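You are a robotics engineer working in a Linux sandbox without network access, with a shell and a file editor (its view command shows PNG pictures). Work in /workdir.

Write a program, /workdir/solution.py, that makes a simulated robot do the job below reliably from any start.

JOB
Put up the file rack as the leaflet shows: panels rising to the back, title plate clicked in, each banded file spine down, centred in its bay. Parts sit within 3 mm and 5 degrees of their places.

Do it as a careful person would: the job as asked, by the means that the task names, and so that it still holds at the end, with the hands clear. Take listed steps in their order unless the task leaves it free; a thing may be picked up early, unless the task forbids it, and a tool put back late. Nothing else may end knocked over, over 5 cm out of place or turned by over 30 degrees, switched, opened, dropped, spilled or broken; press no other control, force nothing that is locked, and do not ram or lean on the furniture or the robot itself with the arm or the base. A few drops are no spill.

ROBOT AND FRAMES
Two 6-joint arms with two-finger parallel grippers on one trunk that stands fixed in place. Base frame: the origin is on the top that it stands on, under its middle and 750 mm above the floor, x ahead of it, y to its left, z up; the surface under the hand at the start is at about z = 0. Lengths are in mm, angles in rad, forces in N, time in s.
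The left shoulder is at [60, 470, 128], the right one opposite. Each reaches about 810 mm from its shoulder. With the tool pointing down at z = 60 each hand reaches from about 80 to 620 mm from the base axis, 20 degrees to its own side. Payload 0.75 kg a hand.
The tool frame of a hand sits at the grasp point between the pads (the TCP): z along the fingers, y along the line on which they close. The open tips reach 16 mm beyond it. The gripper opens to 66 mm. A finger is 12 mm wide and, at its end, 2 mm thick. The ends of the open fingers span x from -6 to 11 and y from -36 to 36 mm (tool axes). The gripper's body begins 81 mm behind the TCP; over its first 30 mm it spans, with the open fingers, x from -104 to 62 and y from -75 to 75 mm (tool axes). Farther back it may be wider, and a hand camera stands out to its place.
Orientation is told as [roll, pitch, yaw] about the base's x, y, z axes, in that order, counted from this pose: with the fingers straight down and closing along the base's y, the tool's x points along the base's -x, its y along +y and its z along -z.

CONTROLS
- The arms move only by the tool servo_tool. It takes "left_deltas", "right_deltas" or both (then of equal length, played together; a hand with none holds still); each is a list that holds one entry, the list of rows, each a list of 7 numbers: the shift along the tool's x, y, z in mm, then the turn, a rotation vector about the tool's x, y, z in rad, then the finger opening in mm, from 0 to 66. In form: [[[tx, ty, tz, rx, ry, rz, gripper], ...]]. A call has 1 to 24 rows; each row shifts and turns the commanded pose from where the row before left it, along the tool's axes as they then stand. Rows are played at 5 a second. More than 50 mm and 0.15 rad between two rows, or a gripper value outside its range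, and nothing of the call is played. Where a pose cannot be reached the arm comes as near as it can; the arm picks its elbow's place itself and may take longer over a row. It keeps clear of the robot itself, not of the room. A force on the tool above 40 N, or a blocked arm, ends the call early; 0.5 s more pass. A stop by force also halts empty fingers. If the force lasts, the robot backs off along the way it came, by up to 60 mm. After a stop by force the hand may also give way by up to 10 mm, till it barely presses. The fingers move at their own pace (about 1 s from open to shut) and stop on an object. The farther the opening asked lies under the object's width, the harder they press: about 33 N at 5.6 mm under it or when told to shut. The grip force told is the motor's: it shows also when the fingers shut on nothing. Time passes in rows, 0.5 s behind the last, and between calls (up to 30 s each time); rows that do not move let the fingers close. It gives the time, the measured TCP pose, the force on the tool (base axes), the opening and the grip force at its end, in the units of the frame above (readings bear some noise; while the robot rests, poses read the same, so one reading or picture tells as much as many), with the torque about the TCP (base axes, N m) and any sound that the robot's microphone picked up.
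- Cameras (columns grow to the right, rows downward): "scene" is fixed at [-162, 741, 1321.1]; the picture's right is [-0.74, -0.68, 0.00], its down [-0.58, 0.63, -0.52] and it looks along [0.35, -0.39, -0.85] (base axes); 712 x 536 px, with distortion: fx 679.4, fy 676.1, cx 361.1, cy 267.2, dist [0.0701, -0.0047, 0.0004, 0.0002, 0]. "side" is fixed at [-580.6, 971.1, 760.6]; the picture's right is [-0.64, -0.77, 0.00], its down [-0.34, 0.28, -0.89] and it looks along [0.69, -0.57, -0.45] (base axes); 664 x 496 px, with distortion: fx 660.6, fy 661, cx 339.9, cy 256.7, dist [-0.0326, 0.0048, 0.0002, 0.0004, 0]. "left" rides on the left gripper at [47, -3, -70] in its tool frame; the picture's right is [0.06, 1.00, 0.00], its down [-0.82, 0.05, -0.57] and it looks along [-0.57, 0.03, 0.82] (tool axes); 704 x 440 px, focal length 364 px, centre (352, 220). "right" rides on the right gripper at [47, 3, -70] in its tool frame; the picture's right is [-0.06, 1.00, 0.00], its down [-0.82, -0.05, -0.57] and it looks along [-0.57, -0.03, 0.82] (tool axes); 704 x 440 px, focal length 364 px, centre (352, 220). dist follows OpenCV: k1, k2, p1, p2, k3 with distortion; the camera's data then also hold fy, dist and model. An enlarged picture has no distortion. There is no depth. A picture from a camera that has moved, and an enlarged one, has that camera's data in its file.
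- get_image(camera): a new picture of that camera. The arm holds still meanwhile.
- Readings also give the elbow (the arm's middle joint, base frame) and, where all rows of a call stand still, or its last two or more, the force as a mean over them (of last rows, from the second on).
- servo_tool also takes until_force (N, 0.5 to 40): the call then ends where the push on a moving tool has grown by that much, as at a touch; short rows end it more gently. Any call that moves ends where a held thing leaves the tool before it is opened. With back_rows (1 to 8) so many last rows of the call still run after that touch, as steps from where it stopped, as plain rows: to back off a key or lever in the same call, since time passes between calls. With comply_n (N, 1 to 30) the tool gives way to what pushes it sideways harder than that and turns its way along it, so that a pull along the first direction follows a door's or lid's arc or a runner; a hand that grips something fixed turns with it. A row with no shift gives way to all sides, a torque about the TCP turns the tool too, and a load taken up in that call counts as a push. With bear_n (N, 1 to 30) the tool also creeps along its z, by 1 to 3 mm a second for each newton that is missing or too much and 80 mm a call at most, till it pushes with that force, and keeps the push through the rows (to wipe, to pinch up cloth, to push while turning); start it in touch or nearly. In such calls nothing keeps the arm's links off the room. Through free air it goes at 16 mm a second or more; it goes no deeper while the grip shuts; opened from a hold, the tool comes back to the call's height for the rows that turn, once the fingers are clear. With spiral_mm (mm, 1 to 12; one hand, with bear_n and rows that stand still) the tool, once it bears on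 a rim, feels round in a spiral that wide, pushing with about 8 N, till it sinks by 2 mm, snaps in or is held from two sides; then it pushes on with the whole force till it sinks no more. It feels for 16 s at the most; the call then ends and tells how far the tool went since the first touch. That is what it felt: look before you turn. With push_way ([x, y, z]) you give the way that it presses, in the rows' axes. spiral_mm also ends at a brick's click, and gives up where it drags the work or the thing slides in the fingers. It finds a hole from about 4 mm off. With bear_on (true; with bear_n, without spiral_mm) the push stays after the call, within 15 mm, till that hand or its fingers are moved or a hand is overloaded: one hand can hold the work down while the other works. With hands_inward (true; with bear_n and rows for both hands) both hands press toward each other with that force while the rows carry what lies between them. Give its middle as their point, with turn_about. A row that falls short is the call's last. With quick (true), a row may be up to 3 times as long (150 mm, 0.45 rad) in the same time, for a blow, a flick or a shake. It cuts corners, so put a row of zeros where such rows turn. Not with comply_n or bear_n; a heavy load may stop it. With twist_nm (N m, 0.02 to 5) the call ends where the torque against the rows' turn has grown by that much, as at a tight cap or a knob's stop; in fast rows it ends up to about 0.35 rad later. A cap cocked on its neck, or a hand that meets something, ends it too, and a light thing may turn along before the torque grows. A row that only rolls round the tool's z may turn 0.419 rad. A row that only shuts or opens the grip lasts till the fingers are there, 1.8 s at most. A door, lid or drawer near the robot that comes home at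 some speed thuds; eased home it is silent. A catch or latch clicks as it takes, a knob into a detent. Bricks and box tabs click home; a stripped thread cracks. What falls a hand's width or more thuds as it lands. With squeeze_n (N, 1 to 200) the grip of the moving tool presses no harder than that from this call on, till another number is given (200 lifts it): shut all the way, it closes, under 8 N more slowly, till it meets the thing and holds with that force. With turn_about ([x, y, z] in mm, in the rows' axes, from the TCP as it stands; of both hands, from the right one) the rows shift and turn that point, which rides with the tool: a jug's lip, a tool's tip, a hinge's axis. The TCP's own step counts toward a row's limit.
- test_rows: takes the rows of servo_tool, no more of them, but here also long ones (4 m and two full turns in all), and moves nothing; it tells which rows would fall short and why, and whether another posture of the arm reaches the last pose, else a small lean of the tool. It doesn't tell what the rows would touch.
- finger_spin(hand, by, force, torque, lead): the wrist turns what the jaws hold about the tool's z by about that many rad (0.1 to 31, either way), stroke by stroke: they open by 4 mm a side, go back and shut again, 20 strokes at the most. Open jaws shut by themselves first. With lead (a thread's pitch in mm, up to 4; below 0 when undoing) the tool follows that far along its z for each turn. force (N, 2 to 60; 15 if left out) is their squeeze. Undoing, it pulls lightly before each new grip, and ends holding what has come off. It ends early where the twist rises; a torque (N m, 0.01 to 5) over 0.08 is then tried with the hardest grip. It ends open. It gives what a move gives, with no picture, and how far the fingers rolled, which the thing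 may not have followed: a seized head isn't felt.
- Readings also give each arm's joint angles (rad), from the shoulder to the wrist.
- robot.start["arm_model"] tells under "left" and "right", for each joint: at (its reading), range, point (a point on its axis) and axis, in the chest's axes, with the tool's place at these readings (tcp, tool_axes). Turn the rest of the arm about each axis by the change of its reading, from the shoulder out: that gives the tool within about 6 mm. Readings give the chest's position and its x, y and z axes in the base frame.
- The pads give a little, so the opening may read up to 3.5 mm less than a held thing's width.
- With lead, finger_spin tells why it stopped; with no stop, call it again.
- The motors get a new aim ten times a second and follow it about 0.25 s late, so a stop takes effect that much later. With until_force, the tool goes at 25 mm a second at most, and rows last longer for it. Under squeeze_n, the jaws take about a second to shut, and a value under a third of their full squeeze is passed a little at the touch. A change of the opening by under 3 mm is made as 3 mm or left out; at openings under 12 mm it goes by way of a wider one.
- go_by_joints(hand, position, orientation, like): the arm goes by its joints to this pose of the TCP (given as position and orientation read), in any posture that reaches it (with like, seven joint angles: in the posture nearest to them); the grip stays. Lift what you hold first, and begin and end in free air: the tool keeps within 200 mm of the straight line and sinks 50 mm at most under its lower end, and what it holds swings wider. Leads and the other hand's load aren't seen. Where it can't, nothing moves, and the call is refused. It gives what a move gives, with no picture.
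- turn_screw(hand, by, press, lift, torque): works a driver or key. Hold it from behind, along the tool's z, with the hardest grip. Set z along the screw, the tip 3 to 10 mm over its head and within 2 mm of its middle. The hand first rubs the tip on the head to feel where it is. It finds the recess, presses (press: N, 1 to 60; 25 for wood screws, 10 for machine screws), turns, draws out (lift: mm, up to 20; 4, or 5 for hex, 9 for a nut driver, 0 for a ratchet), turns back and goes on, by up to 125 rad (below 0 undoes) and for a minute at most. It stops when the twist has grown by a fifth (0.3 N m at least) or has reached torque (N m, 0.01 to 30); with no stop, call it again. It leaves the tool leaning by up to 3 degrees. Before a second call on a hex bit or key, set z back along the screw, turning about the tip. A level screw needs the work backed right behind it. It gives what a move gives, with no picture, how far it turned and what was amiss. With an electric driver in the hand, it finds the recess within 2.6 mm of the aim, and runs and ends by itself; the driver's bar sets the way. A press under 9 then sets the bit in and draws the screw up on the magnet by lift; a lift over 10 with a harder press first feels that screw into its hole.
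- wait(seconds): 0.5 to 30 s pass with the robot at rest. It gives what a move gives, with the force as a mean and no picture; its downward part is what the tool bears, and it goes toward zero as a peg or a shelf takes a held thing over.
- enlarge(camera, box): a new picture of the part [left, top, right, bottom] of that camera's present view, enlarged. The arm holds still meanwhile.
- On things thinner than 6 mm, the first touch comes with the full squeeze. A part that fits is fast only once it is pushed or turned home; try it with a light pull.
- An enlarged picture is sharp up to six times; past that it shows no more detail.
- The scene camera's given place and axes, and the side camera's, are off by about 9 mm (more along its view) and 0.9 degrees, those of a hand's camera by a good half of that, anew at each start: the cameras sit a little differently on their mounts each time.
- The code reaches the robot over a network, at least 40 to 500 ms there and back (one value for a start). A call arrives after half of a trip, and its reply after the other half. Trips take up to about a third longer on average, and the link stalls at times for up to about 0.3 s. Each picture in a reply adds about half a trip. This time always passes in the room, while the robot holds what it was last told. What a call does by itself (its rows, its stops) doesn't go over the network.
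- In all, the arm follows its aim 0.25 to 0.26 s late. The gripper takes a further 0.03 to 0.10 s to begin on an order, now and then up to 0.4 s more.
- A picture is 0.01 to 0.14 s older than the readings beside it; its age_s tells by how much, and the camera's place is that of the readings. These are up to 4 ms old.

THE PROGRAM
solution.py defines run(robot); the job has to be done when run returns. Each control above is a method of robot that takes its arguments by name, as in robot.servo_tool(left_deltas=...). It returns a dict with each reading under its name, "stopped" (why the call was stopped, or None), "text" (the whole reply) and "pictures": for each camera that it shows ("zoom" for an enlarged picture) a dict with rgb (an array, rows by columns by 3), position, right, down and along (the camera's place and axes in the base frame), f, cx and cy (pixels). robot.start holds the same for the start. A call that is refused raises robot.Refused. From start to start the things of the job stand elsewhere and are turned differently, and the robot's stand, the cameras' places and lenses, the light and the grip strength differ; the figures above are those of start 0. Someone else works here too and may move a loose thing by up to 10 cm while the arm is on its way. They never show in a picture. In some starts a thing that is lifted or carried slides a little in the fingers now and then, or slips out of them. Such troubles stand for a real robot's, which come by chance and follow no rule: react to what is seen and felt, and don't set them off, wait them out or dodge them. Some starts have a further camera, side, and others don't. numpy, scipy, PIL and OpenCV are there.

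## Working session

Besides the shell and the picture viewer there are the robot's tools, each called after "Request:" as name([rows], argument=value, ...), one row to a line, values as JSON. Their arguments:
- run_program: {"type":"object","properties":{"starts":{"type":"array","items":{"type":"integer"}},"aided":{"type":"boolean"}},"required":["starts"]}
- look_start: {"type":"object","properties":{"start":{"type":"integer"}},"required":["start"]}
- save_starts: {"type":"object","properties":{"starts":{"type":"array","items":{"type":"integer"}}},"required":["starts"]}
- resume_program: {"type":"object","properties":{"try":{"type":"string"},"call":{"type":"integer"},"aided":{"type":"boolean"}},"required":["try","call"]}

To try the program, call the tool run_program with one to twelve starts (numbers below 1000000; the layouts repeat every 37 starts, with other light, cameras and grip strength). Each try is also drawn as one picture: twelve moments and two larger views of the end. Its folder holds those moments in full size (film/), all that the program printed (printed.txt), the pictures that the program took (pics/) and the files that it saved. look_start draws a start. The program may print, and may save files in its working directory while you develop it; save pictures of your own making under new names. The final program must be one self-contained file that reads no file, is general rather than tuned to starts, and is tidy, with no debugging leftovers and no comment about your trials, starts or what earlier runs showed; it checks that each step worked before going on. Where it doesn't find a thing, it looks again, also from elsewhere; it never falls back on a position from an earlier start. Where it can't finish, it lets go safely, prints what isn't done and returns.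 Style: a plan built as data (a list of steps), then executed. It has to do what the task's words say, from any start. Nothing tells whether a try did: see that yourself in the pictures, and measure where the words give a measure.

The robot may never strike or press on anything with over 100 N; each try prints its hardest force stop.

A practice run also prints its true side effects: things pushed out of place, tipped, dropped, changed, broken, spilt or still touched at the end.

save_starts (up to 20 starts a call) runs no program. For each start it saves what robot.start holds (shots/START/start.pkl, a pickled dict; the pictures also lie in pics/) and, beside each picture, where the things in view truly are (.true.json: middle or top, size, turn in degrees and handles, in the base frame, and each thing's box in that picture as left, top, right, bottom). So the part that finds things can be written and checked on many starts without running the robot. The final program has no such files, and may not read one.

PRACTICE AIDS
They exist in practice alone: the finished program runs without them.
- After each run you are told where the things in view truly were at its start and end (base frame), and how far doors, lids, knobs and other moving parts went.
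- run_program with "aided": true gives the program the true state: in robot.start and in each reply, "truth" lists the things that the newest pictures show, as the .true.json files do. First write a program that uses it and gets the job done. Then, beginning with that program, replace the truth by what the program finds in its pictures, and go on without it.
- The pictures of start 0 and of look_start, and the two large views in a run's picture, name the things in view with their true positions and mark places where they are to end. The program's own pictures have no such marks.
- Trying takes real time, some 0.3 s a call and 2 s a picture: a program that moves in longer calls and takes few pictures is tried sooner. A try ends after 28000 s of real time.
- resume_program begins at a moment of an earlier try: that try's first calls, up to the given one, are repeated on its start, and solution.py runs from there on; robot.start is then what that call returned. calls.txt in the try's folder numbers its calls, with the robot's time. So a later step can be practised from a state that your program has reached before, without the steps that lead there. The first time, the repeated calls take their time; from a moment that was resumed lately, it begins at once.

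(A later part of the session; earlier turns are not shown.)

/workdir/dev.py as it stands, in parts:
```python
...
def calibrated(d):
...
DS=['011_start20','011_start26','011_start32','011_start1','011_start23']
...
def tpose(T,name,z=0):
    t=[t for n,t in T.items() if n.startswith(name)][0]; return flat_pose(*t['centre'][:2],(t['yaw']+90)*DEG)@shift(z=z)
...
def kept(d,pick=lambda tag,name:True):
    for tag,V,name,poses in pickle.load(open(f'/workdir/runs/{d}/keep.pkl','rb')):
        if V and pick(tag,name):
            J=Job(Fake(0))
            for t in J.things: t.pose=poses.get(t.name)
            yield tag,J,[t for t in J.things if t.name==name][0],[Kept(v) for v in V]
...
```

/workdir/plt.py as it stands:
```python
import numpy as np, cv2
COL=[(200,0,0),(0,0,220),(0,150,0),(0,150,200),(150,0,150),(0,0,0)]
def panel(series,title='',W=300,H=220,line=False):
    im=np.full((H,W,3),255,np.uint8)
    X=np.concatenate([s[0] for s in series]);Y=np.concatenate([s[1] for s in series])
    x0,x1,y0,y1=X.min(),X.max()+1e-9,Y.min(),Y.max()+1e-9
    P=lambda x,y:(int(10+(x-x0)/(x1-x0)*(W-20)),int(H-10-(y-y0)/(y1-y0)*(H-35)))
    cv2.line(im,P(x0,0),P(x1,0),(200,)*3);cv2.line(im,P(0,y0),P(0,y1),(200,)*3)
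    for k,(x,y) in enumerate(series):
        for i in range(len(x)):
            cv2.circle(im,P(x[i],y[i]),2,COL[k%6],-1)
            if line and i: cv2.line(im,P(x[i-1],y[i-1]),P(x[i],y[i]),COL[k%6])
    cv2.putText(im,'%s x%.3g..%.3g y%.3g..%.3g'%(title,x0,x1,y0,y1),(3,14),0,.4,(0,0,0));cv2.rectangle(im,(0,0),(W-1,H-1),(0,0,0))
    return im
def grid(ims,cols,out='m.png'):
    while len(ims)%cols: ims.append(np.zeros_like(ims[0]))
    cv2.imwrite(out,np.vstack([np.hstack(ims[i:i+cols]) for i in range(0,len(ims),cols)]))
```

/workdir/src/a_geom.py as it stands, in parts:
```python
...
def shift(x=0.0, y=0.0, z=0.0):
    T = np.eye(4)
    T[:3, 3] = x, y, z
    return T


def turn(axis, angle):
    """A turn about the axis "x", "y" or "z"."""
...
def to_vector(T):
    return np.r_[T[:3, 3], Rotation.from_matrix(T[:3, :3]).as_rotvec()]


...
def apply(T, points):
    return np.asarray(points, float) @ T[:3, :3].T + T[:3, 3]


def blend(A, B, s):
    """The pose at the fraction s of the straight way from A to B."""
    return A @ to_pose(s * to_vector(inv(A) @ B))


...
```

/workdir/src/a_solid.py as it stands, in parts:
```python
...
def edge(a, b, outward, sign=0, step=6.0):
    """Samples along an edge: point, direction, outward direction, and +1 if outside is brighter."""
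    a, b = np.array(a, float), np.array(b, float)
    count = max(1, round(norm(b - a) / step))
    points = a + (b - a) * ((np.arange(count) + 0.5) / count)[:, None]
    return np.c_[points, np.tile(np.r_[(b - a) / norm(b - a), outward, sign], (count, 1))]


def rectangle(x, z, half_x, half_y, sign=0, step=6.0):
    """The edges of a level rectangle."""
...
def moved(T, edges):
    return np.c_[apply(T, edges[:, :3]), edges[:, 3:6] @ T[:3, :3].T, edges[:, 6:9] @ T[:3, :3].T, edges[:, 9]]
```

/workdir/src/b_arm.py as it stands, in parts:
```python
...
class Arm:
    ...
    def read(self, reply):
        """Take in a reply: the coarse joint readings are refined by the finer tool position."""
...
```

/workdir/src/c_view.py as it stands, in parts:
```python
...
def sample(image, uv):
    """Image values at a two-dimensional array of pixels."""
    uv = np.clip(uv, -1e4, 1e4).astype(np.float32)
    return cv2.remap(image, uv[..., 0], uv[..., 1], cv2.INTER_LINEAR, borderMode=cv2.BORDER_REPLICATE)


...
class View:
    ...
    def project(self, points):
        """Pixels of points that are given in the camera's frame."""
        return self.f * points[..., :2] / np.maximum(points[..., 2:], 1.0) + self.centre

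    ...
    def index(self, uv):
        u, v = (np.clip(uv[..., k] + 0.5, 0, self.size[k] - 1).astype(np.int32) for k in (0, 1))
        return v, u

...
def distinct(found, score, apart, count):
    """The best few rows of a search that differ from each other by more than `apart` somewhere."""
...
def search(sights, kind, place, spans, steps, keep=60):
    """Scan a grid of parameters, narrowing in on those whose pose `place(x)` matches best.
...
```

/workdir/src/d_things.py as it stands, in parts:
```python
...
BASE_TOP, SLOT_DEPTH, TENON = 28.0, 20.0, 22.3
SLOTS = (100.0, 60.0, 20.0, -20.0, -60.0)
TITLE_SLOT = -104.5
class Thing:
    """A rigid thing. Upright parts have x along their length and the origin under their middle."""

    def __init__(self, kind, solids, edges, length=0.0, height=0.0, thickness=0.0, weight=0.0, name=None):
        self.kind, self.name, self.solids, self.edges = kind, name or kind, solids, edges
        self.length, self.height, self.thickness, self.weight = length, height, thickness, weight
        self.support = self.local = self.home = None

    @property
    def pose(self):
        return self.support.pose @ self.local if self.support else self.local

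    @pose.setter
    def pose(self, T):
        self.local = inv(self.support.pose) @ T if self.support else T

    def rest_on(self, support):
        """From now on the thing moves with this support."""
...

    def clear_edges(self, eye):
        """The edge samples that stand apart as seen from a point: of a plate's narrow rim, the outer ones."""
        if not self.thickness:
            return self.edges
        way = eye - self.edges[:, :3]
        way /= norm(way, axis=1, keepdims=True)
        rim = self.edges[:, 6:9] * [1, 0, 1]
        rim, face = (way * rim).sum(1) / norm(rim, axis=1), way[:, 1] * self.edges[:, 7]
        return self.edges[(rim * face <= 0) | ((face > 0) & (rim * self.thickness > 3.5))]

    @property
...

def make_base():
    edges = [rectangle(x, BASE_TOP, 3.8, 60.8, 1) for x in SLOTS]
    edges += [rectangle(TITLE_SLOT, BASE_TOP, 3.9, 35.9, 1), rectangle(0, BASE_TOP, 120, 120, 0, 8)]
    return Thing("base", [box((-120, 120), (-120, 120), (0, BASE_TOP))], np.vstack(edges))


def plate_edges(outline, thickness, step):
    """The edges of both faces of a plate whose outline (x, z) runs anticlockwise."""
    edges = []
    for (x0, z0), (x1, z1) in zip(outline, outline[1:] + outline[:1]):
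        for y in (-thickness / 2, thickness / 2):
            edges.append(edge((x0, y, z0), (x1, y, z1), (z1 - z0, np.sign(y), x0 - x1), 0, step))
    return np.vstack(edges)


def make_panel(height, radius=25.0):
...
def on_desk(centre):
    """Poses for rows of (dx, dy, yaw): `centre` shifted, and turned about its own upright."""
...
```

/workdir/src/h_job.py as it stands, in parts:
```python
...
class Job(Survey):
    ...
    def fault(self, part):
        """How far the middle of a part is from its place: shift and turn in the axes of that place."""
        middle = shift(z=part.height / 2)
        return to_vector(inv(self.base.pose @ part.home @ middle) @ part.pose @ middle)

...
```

```bash
cd /workdir && cat > t2.py <<'E'
from dev import *
ims=[]
for tag,J,p,V in kept('017_start14',lambda t,n:'file' in n):
    if J.fault(p)[2]<50: continue
    v=V[0]; v.use='shifted'
    xs,zs=np.meshgrid(np.arange(195,-195,-.45),np.arange(250,-15,-.45))
    P=apply(inv(v.pose)@p.pose,np.stack([xs,xs*0+9,zs],-1)); im=sample(v.rgb,v.project(P)).astype(np.uint8)[...,::-1].copy()
    for x in range(-180,181,20): cv2.line(im,(int((195-x)/.45),0),(int((195-x)/.45),12+12*(x%60==0)),(0,255,0))
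    for z in range(0,241,20): cv2.line(im,(0,int((250-z)/.45)),(12+12*(z%100==0),int((250-z)/.45)),(0,255,0))
    ims.append(im)
grid(ims,2)
E
python t2.py
```

```text
(no output)
```

View /workdir/m.png

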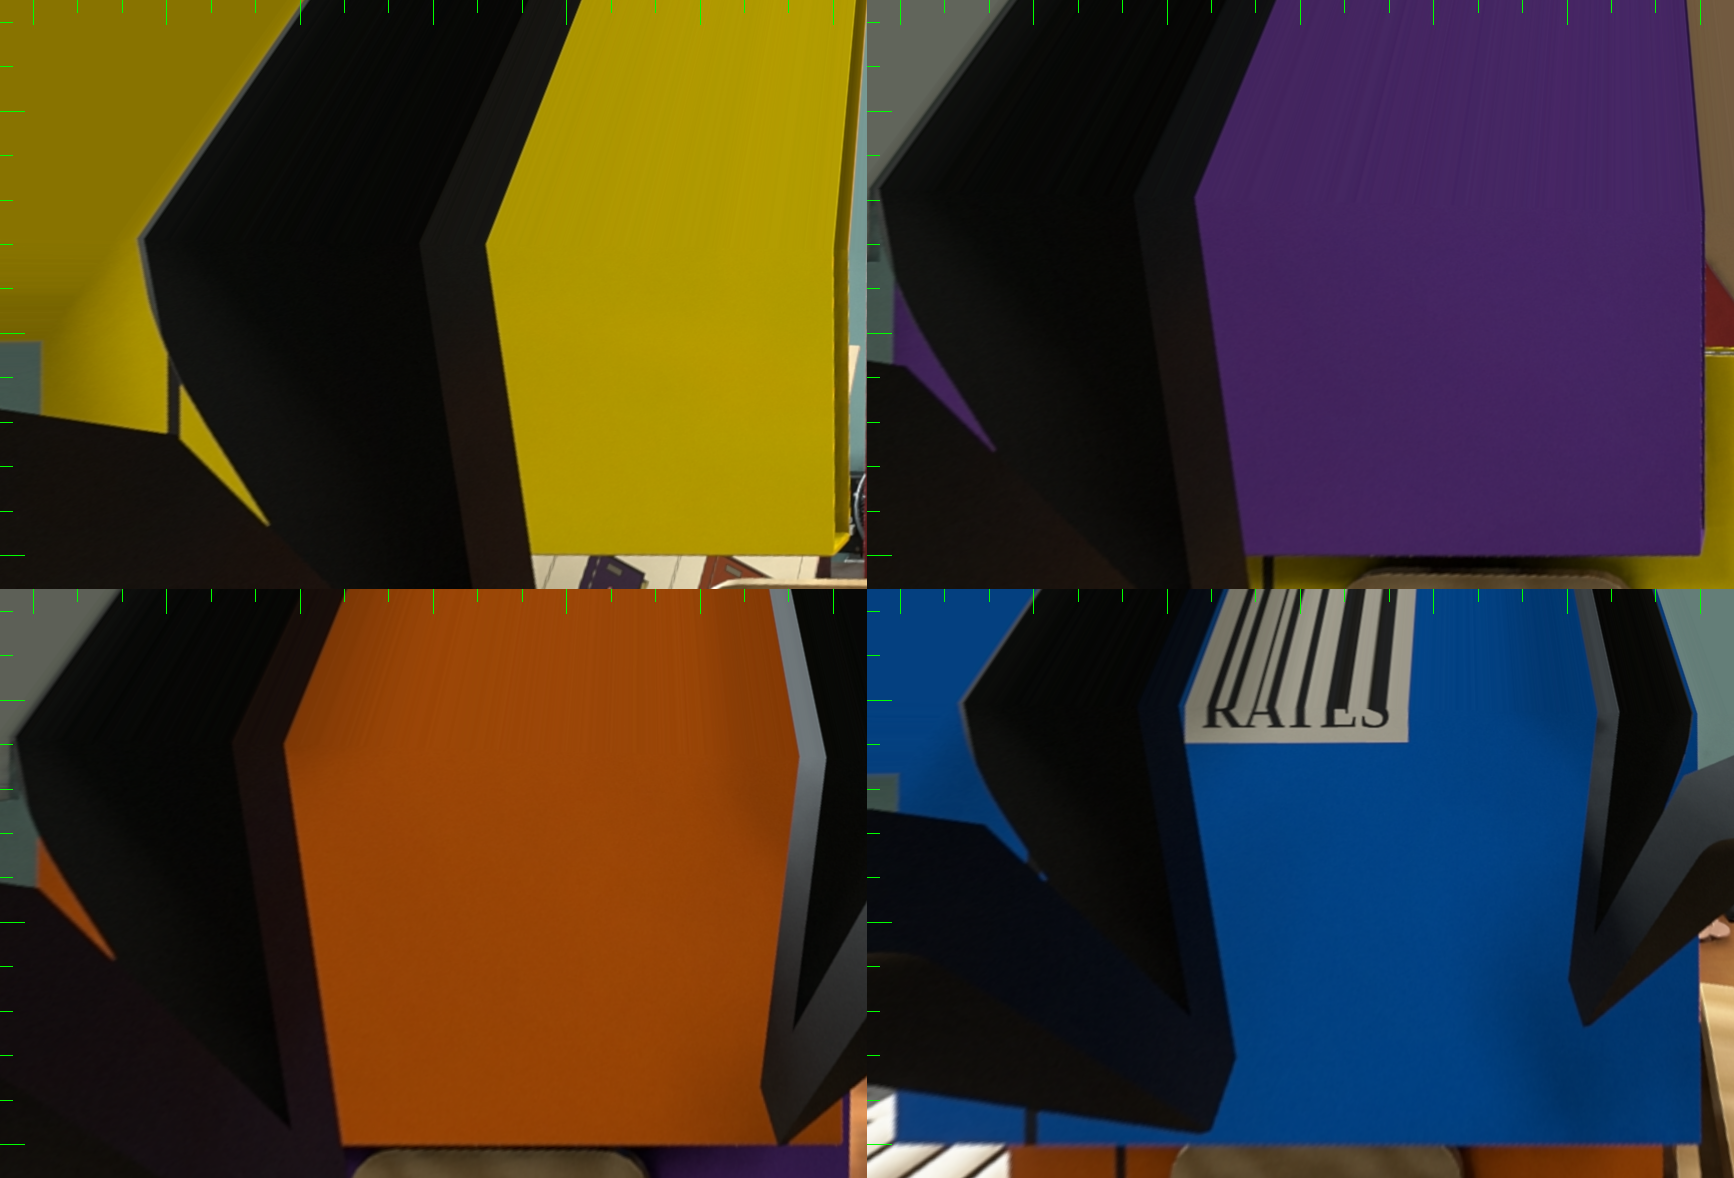

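```bash
cd /workdir && python - <<'E'
p='src/d_things.py'; s=open(p).read()
a=s.index("    def clear_edges"); b=s.index("    @property\n    def corners")
s=s[:a]+'''    def clear_edges(self, eye):
        """The edge samples that stand apart as seen from a point: of a narrow rim, only the outer ones."""
        way = eye - self.edges[:, :3]
        way /= norm(way, axis=1, keepdims=True)
        outward = self.edges[:, 6:9]
        face, rim = outward * self.across, outward * (1 - self.across)
        face, rim = ((way * v).sum(1) / (norm(v, axis=1) + 1e-9) for v in (face, rim))
        return self.edges[(rim * face <= 0) | ((face > 0) & (rim * self.thickness > 3.5))]

'''+s[b:]
s=s.replace("        self.support = self.local = self.home = None\n","        self.across = np.eye(3)[2 if kind == \"base\" else 1]\n        self.support = self.local = self.home = None\n")
a=s.index("def make_base"); b=s.index("def plate_edges")
s=s[:a]+'''def make_base():
    edges = [rectangle(x, BASE_TOP, 3.8, 60.8, 1) for x in SLOTS] + [rectangle(TITLE_SLOT, BASE_TOP, 3.9, 35.9, 1)]
    rim = plate_edges([(120, -120), (120, 120), (-120, 120), (-120, -120)], BASE_TOP, 8)
    edges.append(moved(shift(z=BASE_TOP / 2) @ turn("x", 90 * DEG), rim))
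    return Thing("base", [box((-120, 120), (-120, 120), (0, BASE_TOP))], np.vstack(edges), thickness=BASE_TOP)


'''+s[b:]
open(p,'w').write(s)
E
cat > t2.py <<'E'
from dev import *
import sys
def tops(sign,w): 
    return np.vstack([moved(shift(y=y),np.vstack([edge((-172,s*w,235),(172,s*w,235),(0,s,0),sign,12) for s in(-1,1)])) for y in(-81,-27,27,81)])
for d in DS:
    A,V,tr,base=calibrated(d); off=base.pose@inv(tpose(tr,'slotted'))
    mid=off@blend(tpose(tr,'yellow'),tpose(tr,'blue'),.5)
    vs=[v for v in V if v.tag=='files']
    for kind,E in ((tint,tops(1,7)),(shades,tops(0,9))):
        t=time.time(); place=lambda r:on_desk(shift(380,-190,8))(r[:,[1,0,2]])
        f,sc=search([(v,E) for v in vs],kind,place,(240,90,30*DEG),(8,30,3*DEG))
        f,sc=distinct(f,sc,[20,500,.2],2)
        print(d,kind.__name__,[(to_vector(inv(mid)@place(r[None])[0])[[0,1,5]]*[1,1,57]).round(1) for r in f],sc,round(time.time()-t,1))
    vs=[v for v in V if v.tag=='panels']; o=[]; t=time.time()
    for h in HEIGHTS:
        p=make_panel(h); E=p.edges[p.edges[:,2]>h-45]; P=off@tpose(tr,TN[p.name[:3]],5)
        place=lambda r:on_desk(shift(340,440,5))(r[:,[1,0,2]])
        f,sc=search([(v,E) for v in vs],shades,place,(260,48,9*DEG),(6,12,3*DEG)); f,sc=distinct(f,sc,[12,500,.2],2)
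        o.append(((to_vector(inv(P)@place(f[:1])[0])[[0,1,5]]*[1,1,57]).round(0).tolist(),sc.round(2).tolist()))
    print('   ',o,round(time.time()-t,1))
E
python t2.py
```

```text
011_start20 tint [array([-14.3,  -2.1,  -0.3]), array([-5.6, 52.3, -0.3])] [0.36 0.32] 1.8
011_start20 shades [array([-2.8, -0.1, -0.3]), array([-15.3, -54.2,  -0.3])] [0.46 0.39] 1.7
    [([1.0, 6.0, 0.0], [0.4]), ([-1.0, 1.0, 0.0], [0.46, 0.35]), ([-1.0, -0.0, 0.0], [0.48, 0.34]), ([-0.0, 1.0, 0.0], [0.42, 0.35]), ([1.0, 0.0, 0.0], [0.52, 0.34])] 1.9
011_start26 tint [array([-1.4, -3.4,  0.1]), array([55.1, -3. ,  0.1])] [0.45 0.41] 1.6
011_start26 shades [array([-10.2,  -1.6,   0.4]), array([-70.6,  -2.5,   0.4])] [0.53 0.47] 1.6
    [([-4.0, 6.0, 0.0], [0.38]), ([-1.0, 1.0, -0.0], [0.4, 0.36]), ([-1.0, -0.0, -0.0], [0.37, 0.34]), ([0.0, 0.0, 1.0], [0.45, 0.35]), ([1.0, 0.0, 1.0], [0.5])] 1.9
011_start32 tint [array([-5.8, -2. ,  0.5]), array([-3.6, 52.1,  0.5])] [0.41 0.34] 1.6
011_start32 shades [array([-5.7, -1. ,  0.1]), array([ 0.2, 52.7,  0.1])] [0.53 0.44] 1.5
    [([1.0, 6.0, -0.0], [0.42]), ([0.0, 1.0, -0.0], [0.53]), ([-0.0, 1.0, 0.0], [0.52, 0.41]), ([0.0, 1.0, 0.0], [0.48, 0.36]), ([-0.0, 0.0, 0.0], [0.58])] 1.8
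011_start1 tint [array([-3.3, -2.3,  0.1]), array([-2.3, 51.9,  0.1])] [0.5  0.42] 1.6
011_start1 shades [array([ 7.8, -0.1,  0.5]), array([  6.8, -54.3,   0.1])] [0.49 0.42] 1.7
    [([-1.0, 5.0, -0.0], [0.38]), ([1.0, 0.0, -0.0], [0.41, 0.33]), ([1.0, 0.0, 0.0], [0.52]), ([1.0, 1.0, -0.0], [0.48, 0.39]), ([1.0, -0.0, -0.0], [0.58])] 1.9
011_start23 tint [array([ 5.5, -1.7, -0.2]), array([-58.8,  -1.5,  -0.2])] [0.57 0.5 ] 1.8
011_start23 shades [array([ 4.8,  0.2, -0.2]), array([-55.6,   0.8,   0.1])] [0.57 0.51] 1.7
    [([3.0, 6.0, -1.0], [0.36, 0.31]), ([-0.0, -0.0, -0.0], [0.42, 0.32]), ([-1.0, -0.0, 0.0], [0.45]), ([1.0, 1.0, -0.0], [0.46, 0.35]), ([1.0, 0.0, -0.0], [0.47, 0.36])] 1.9
```

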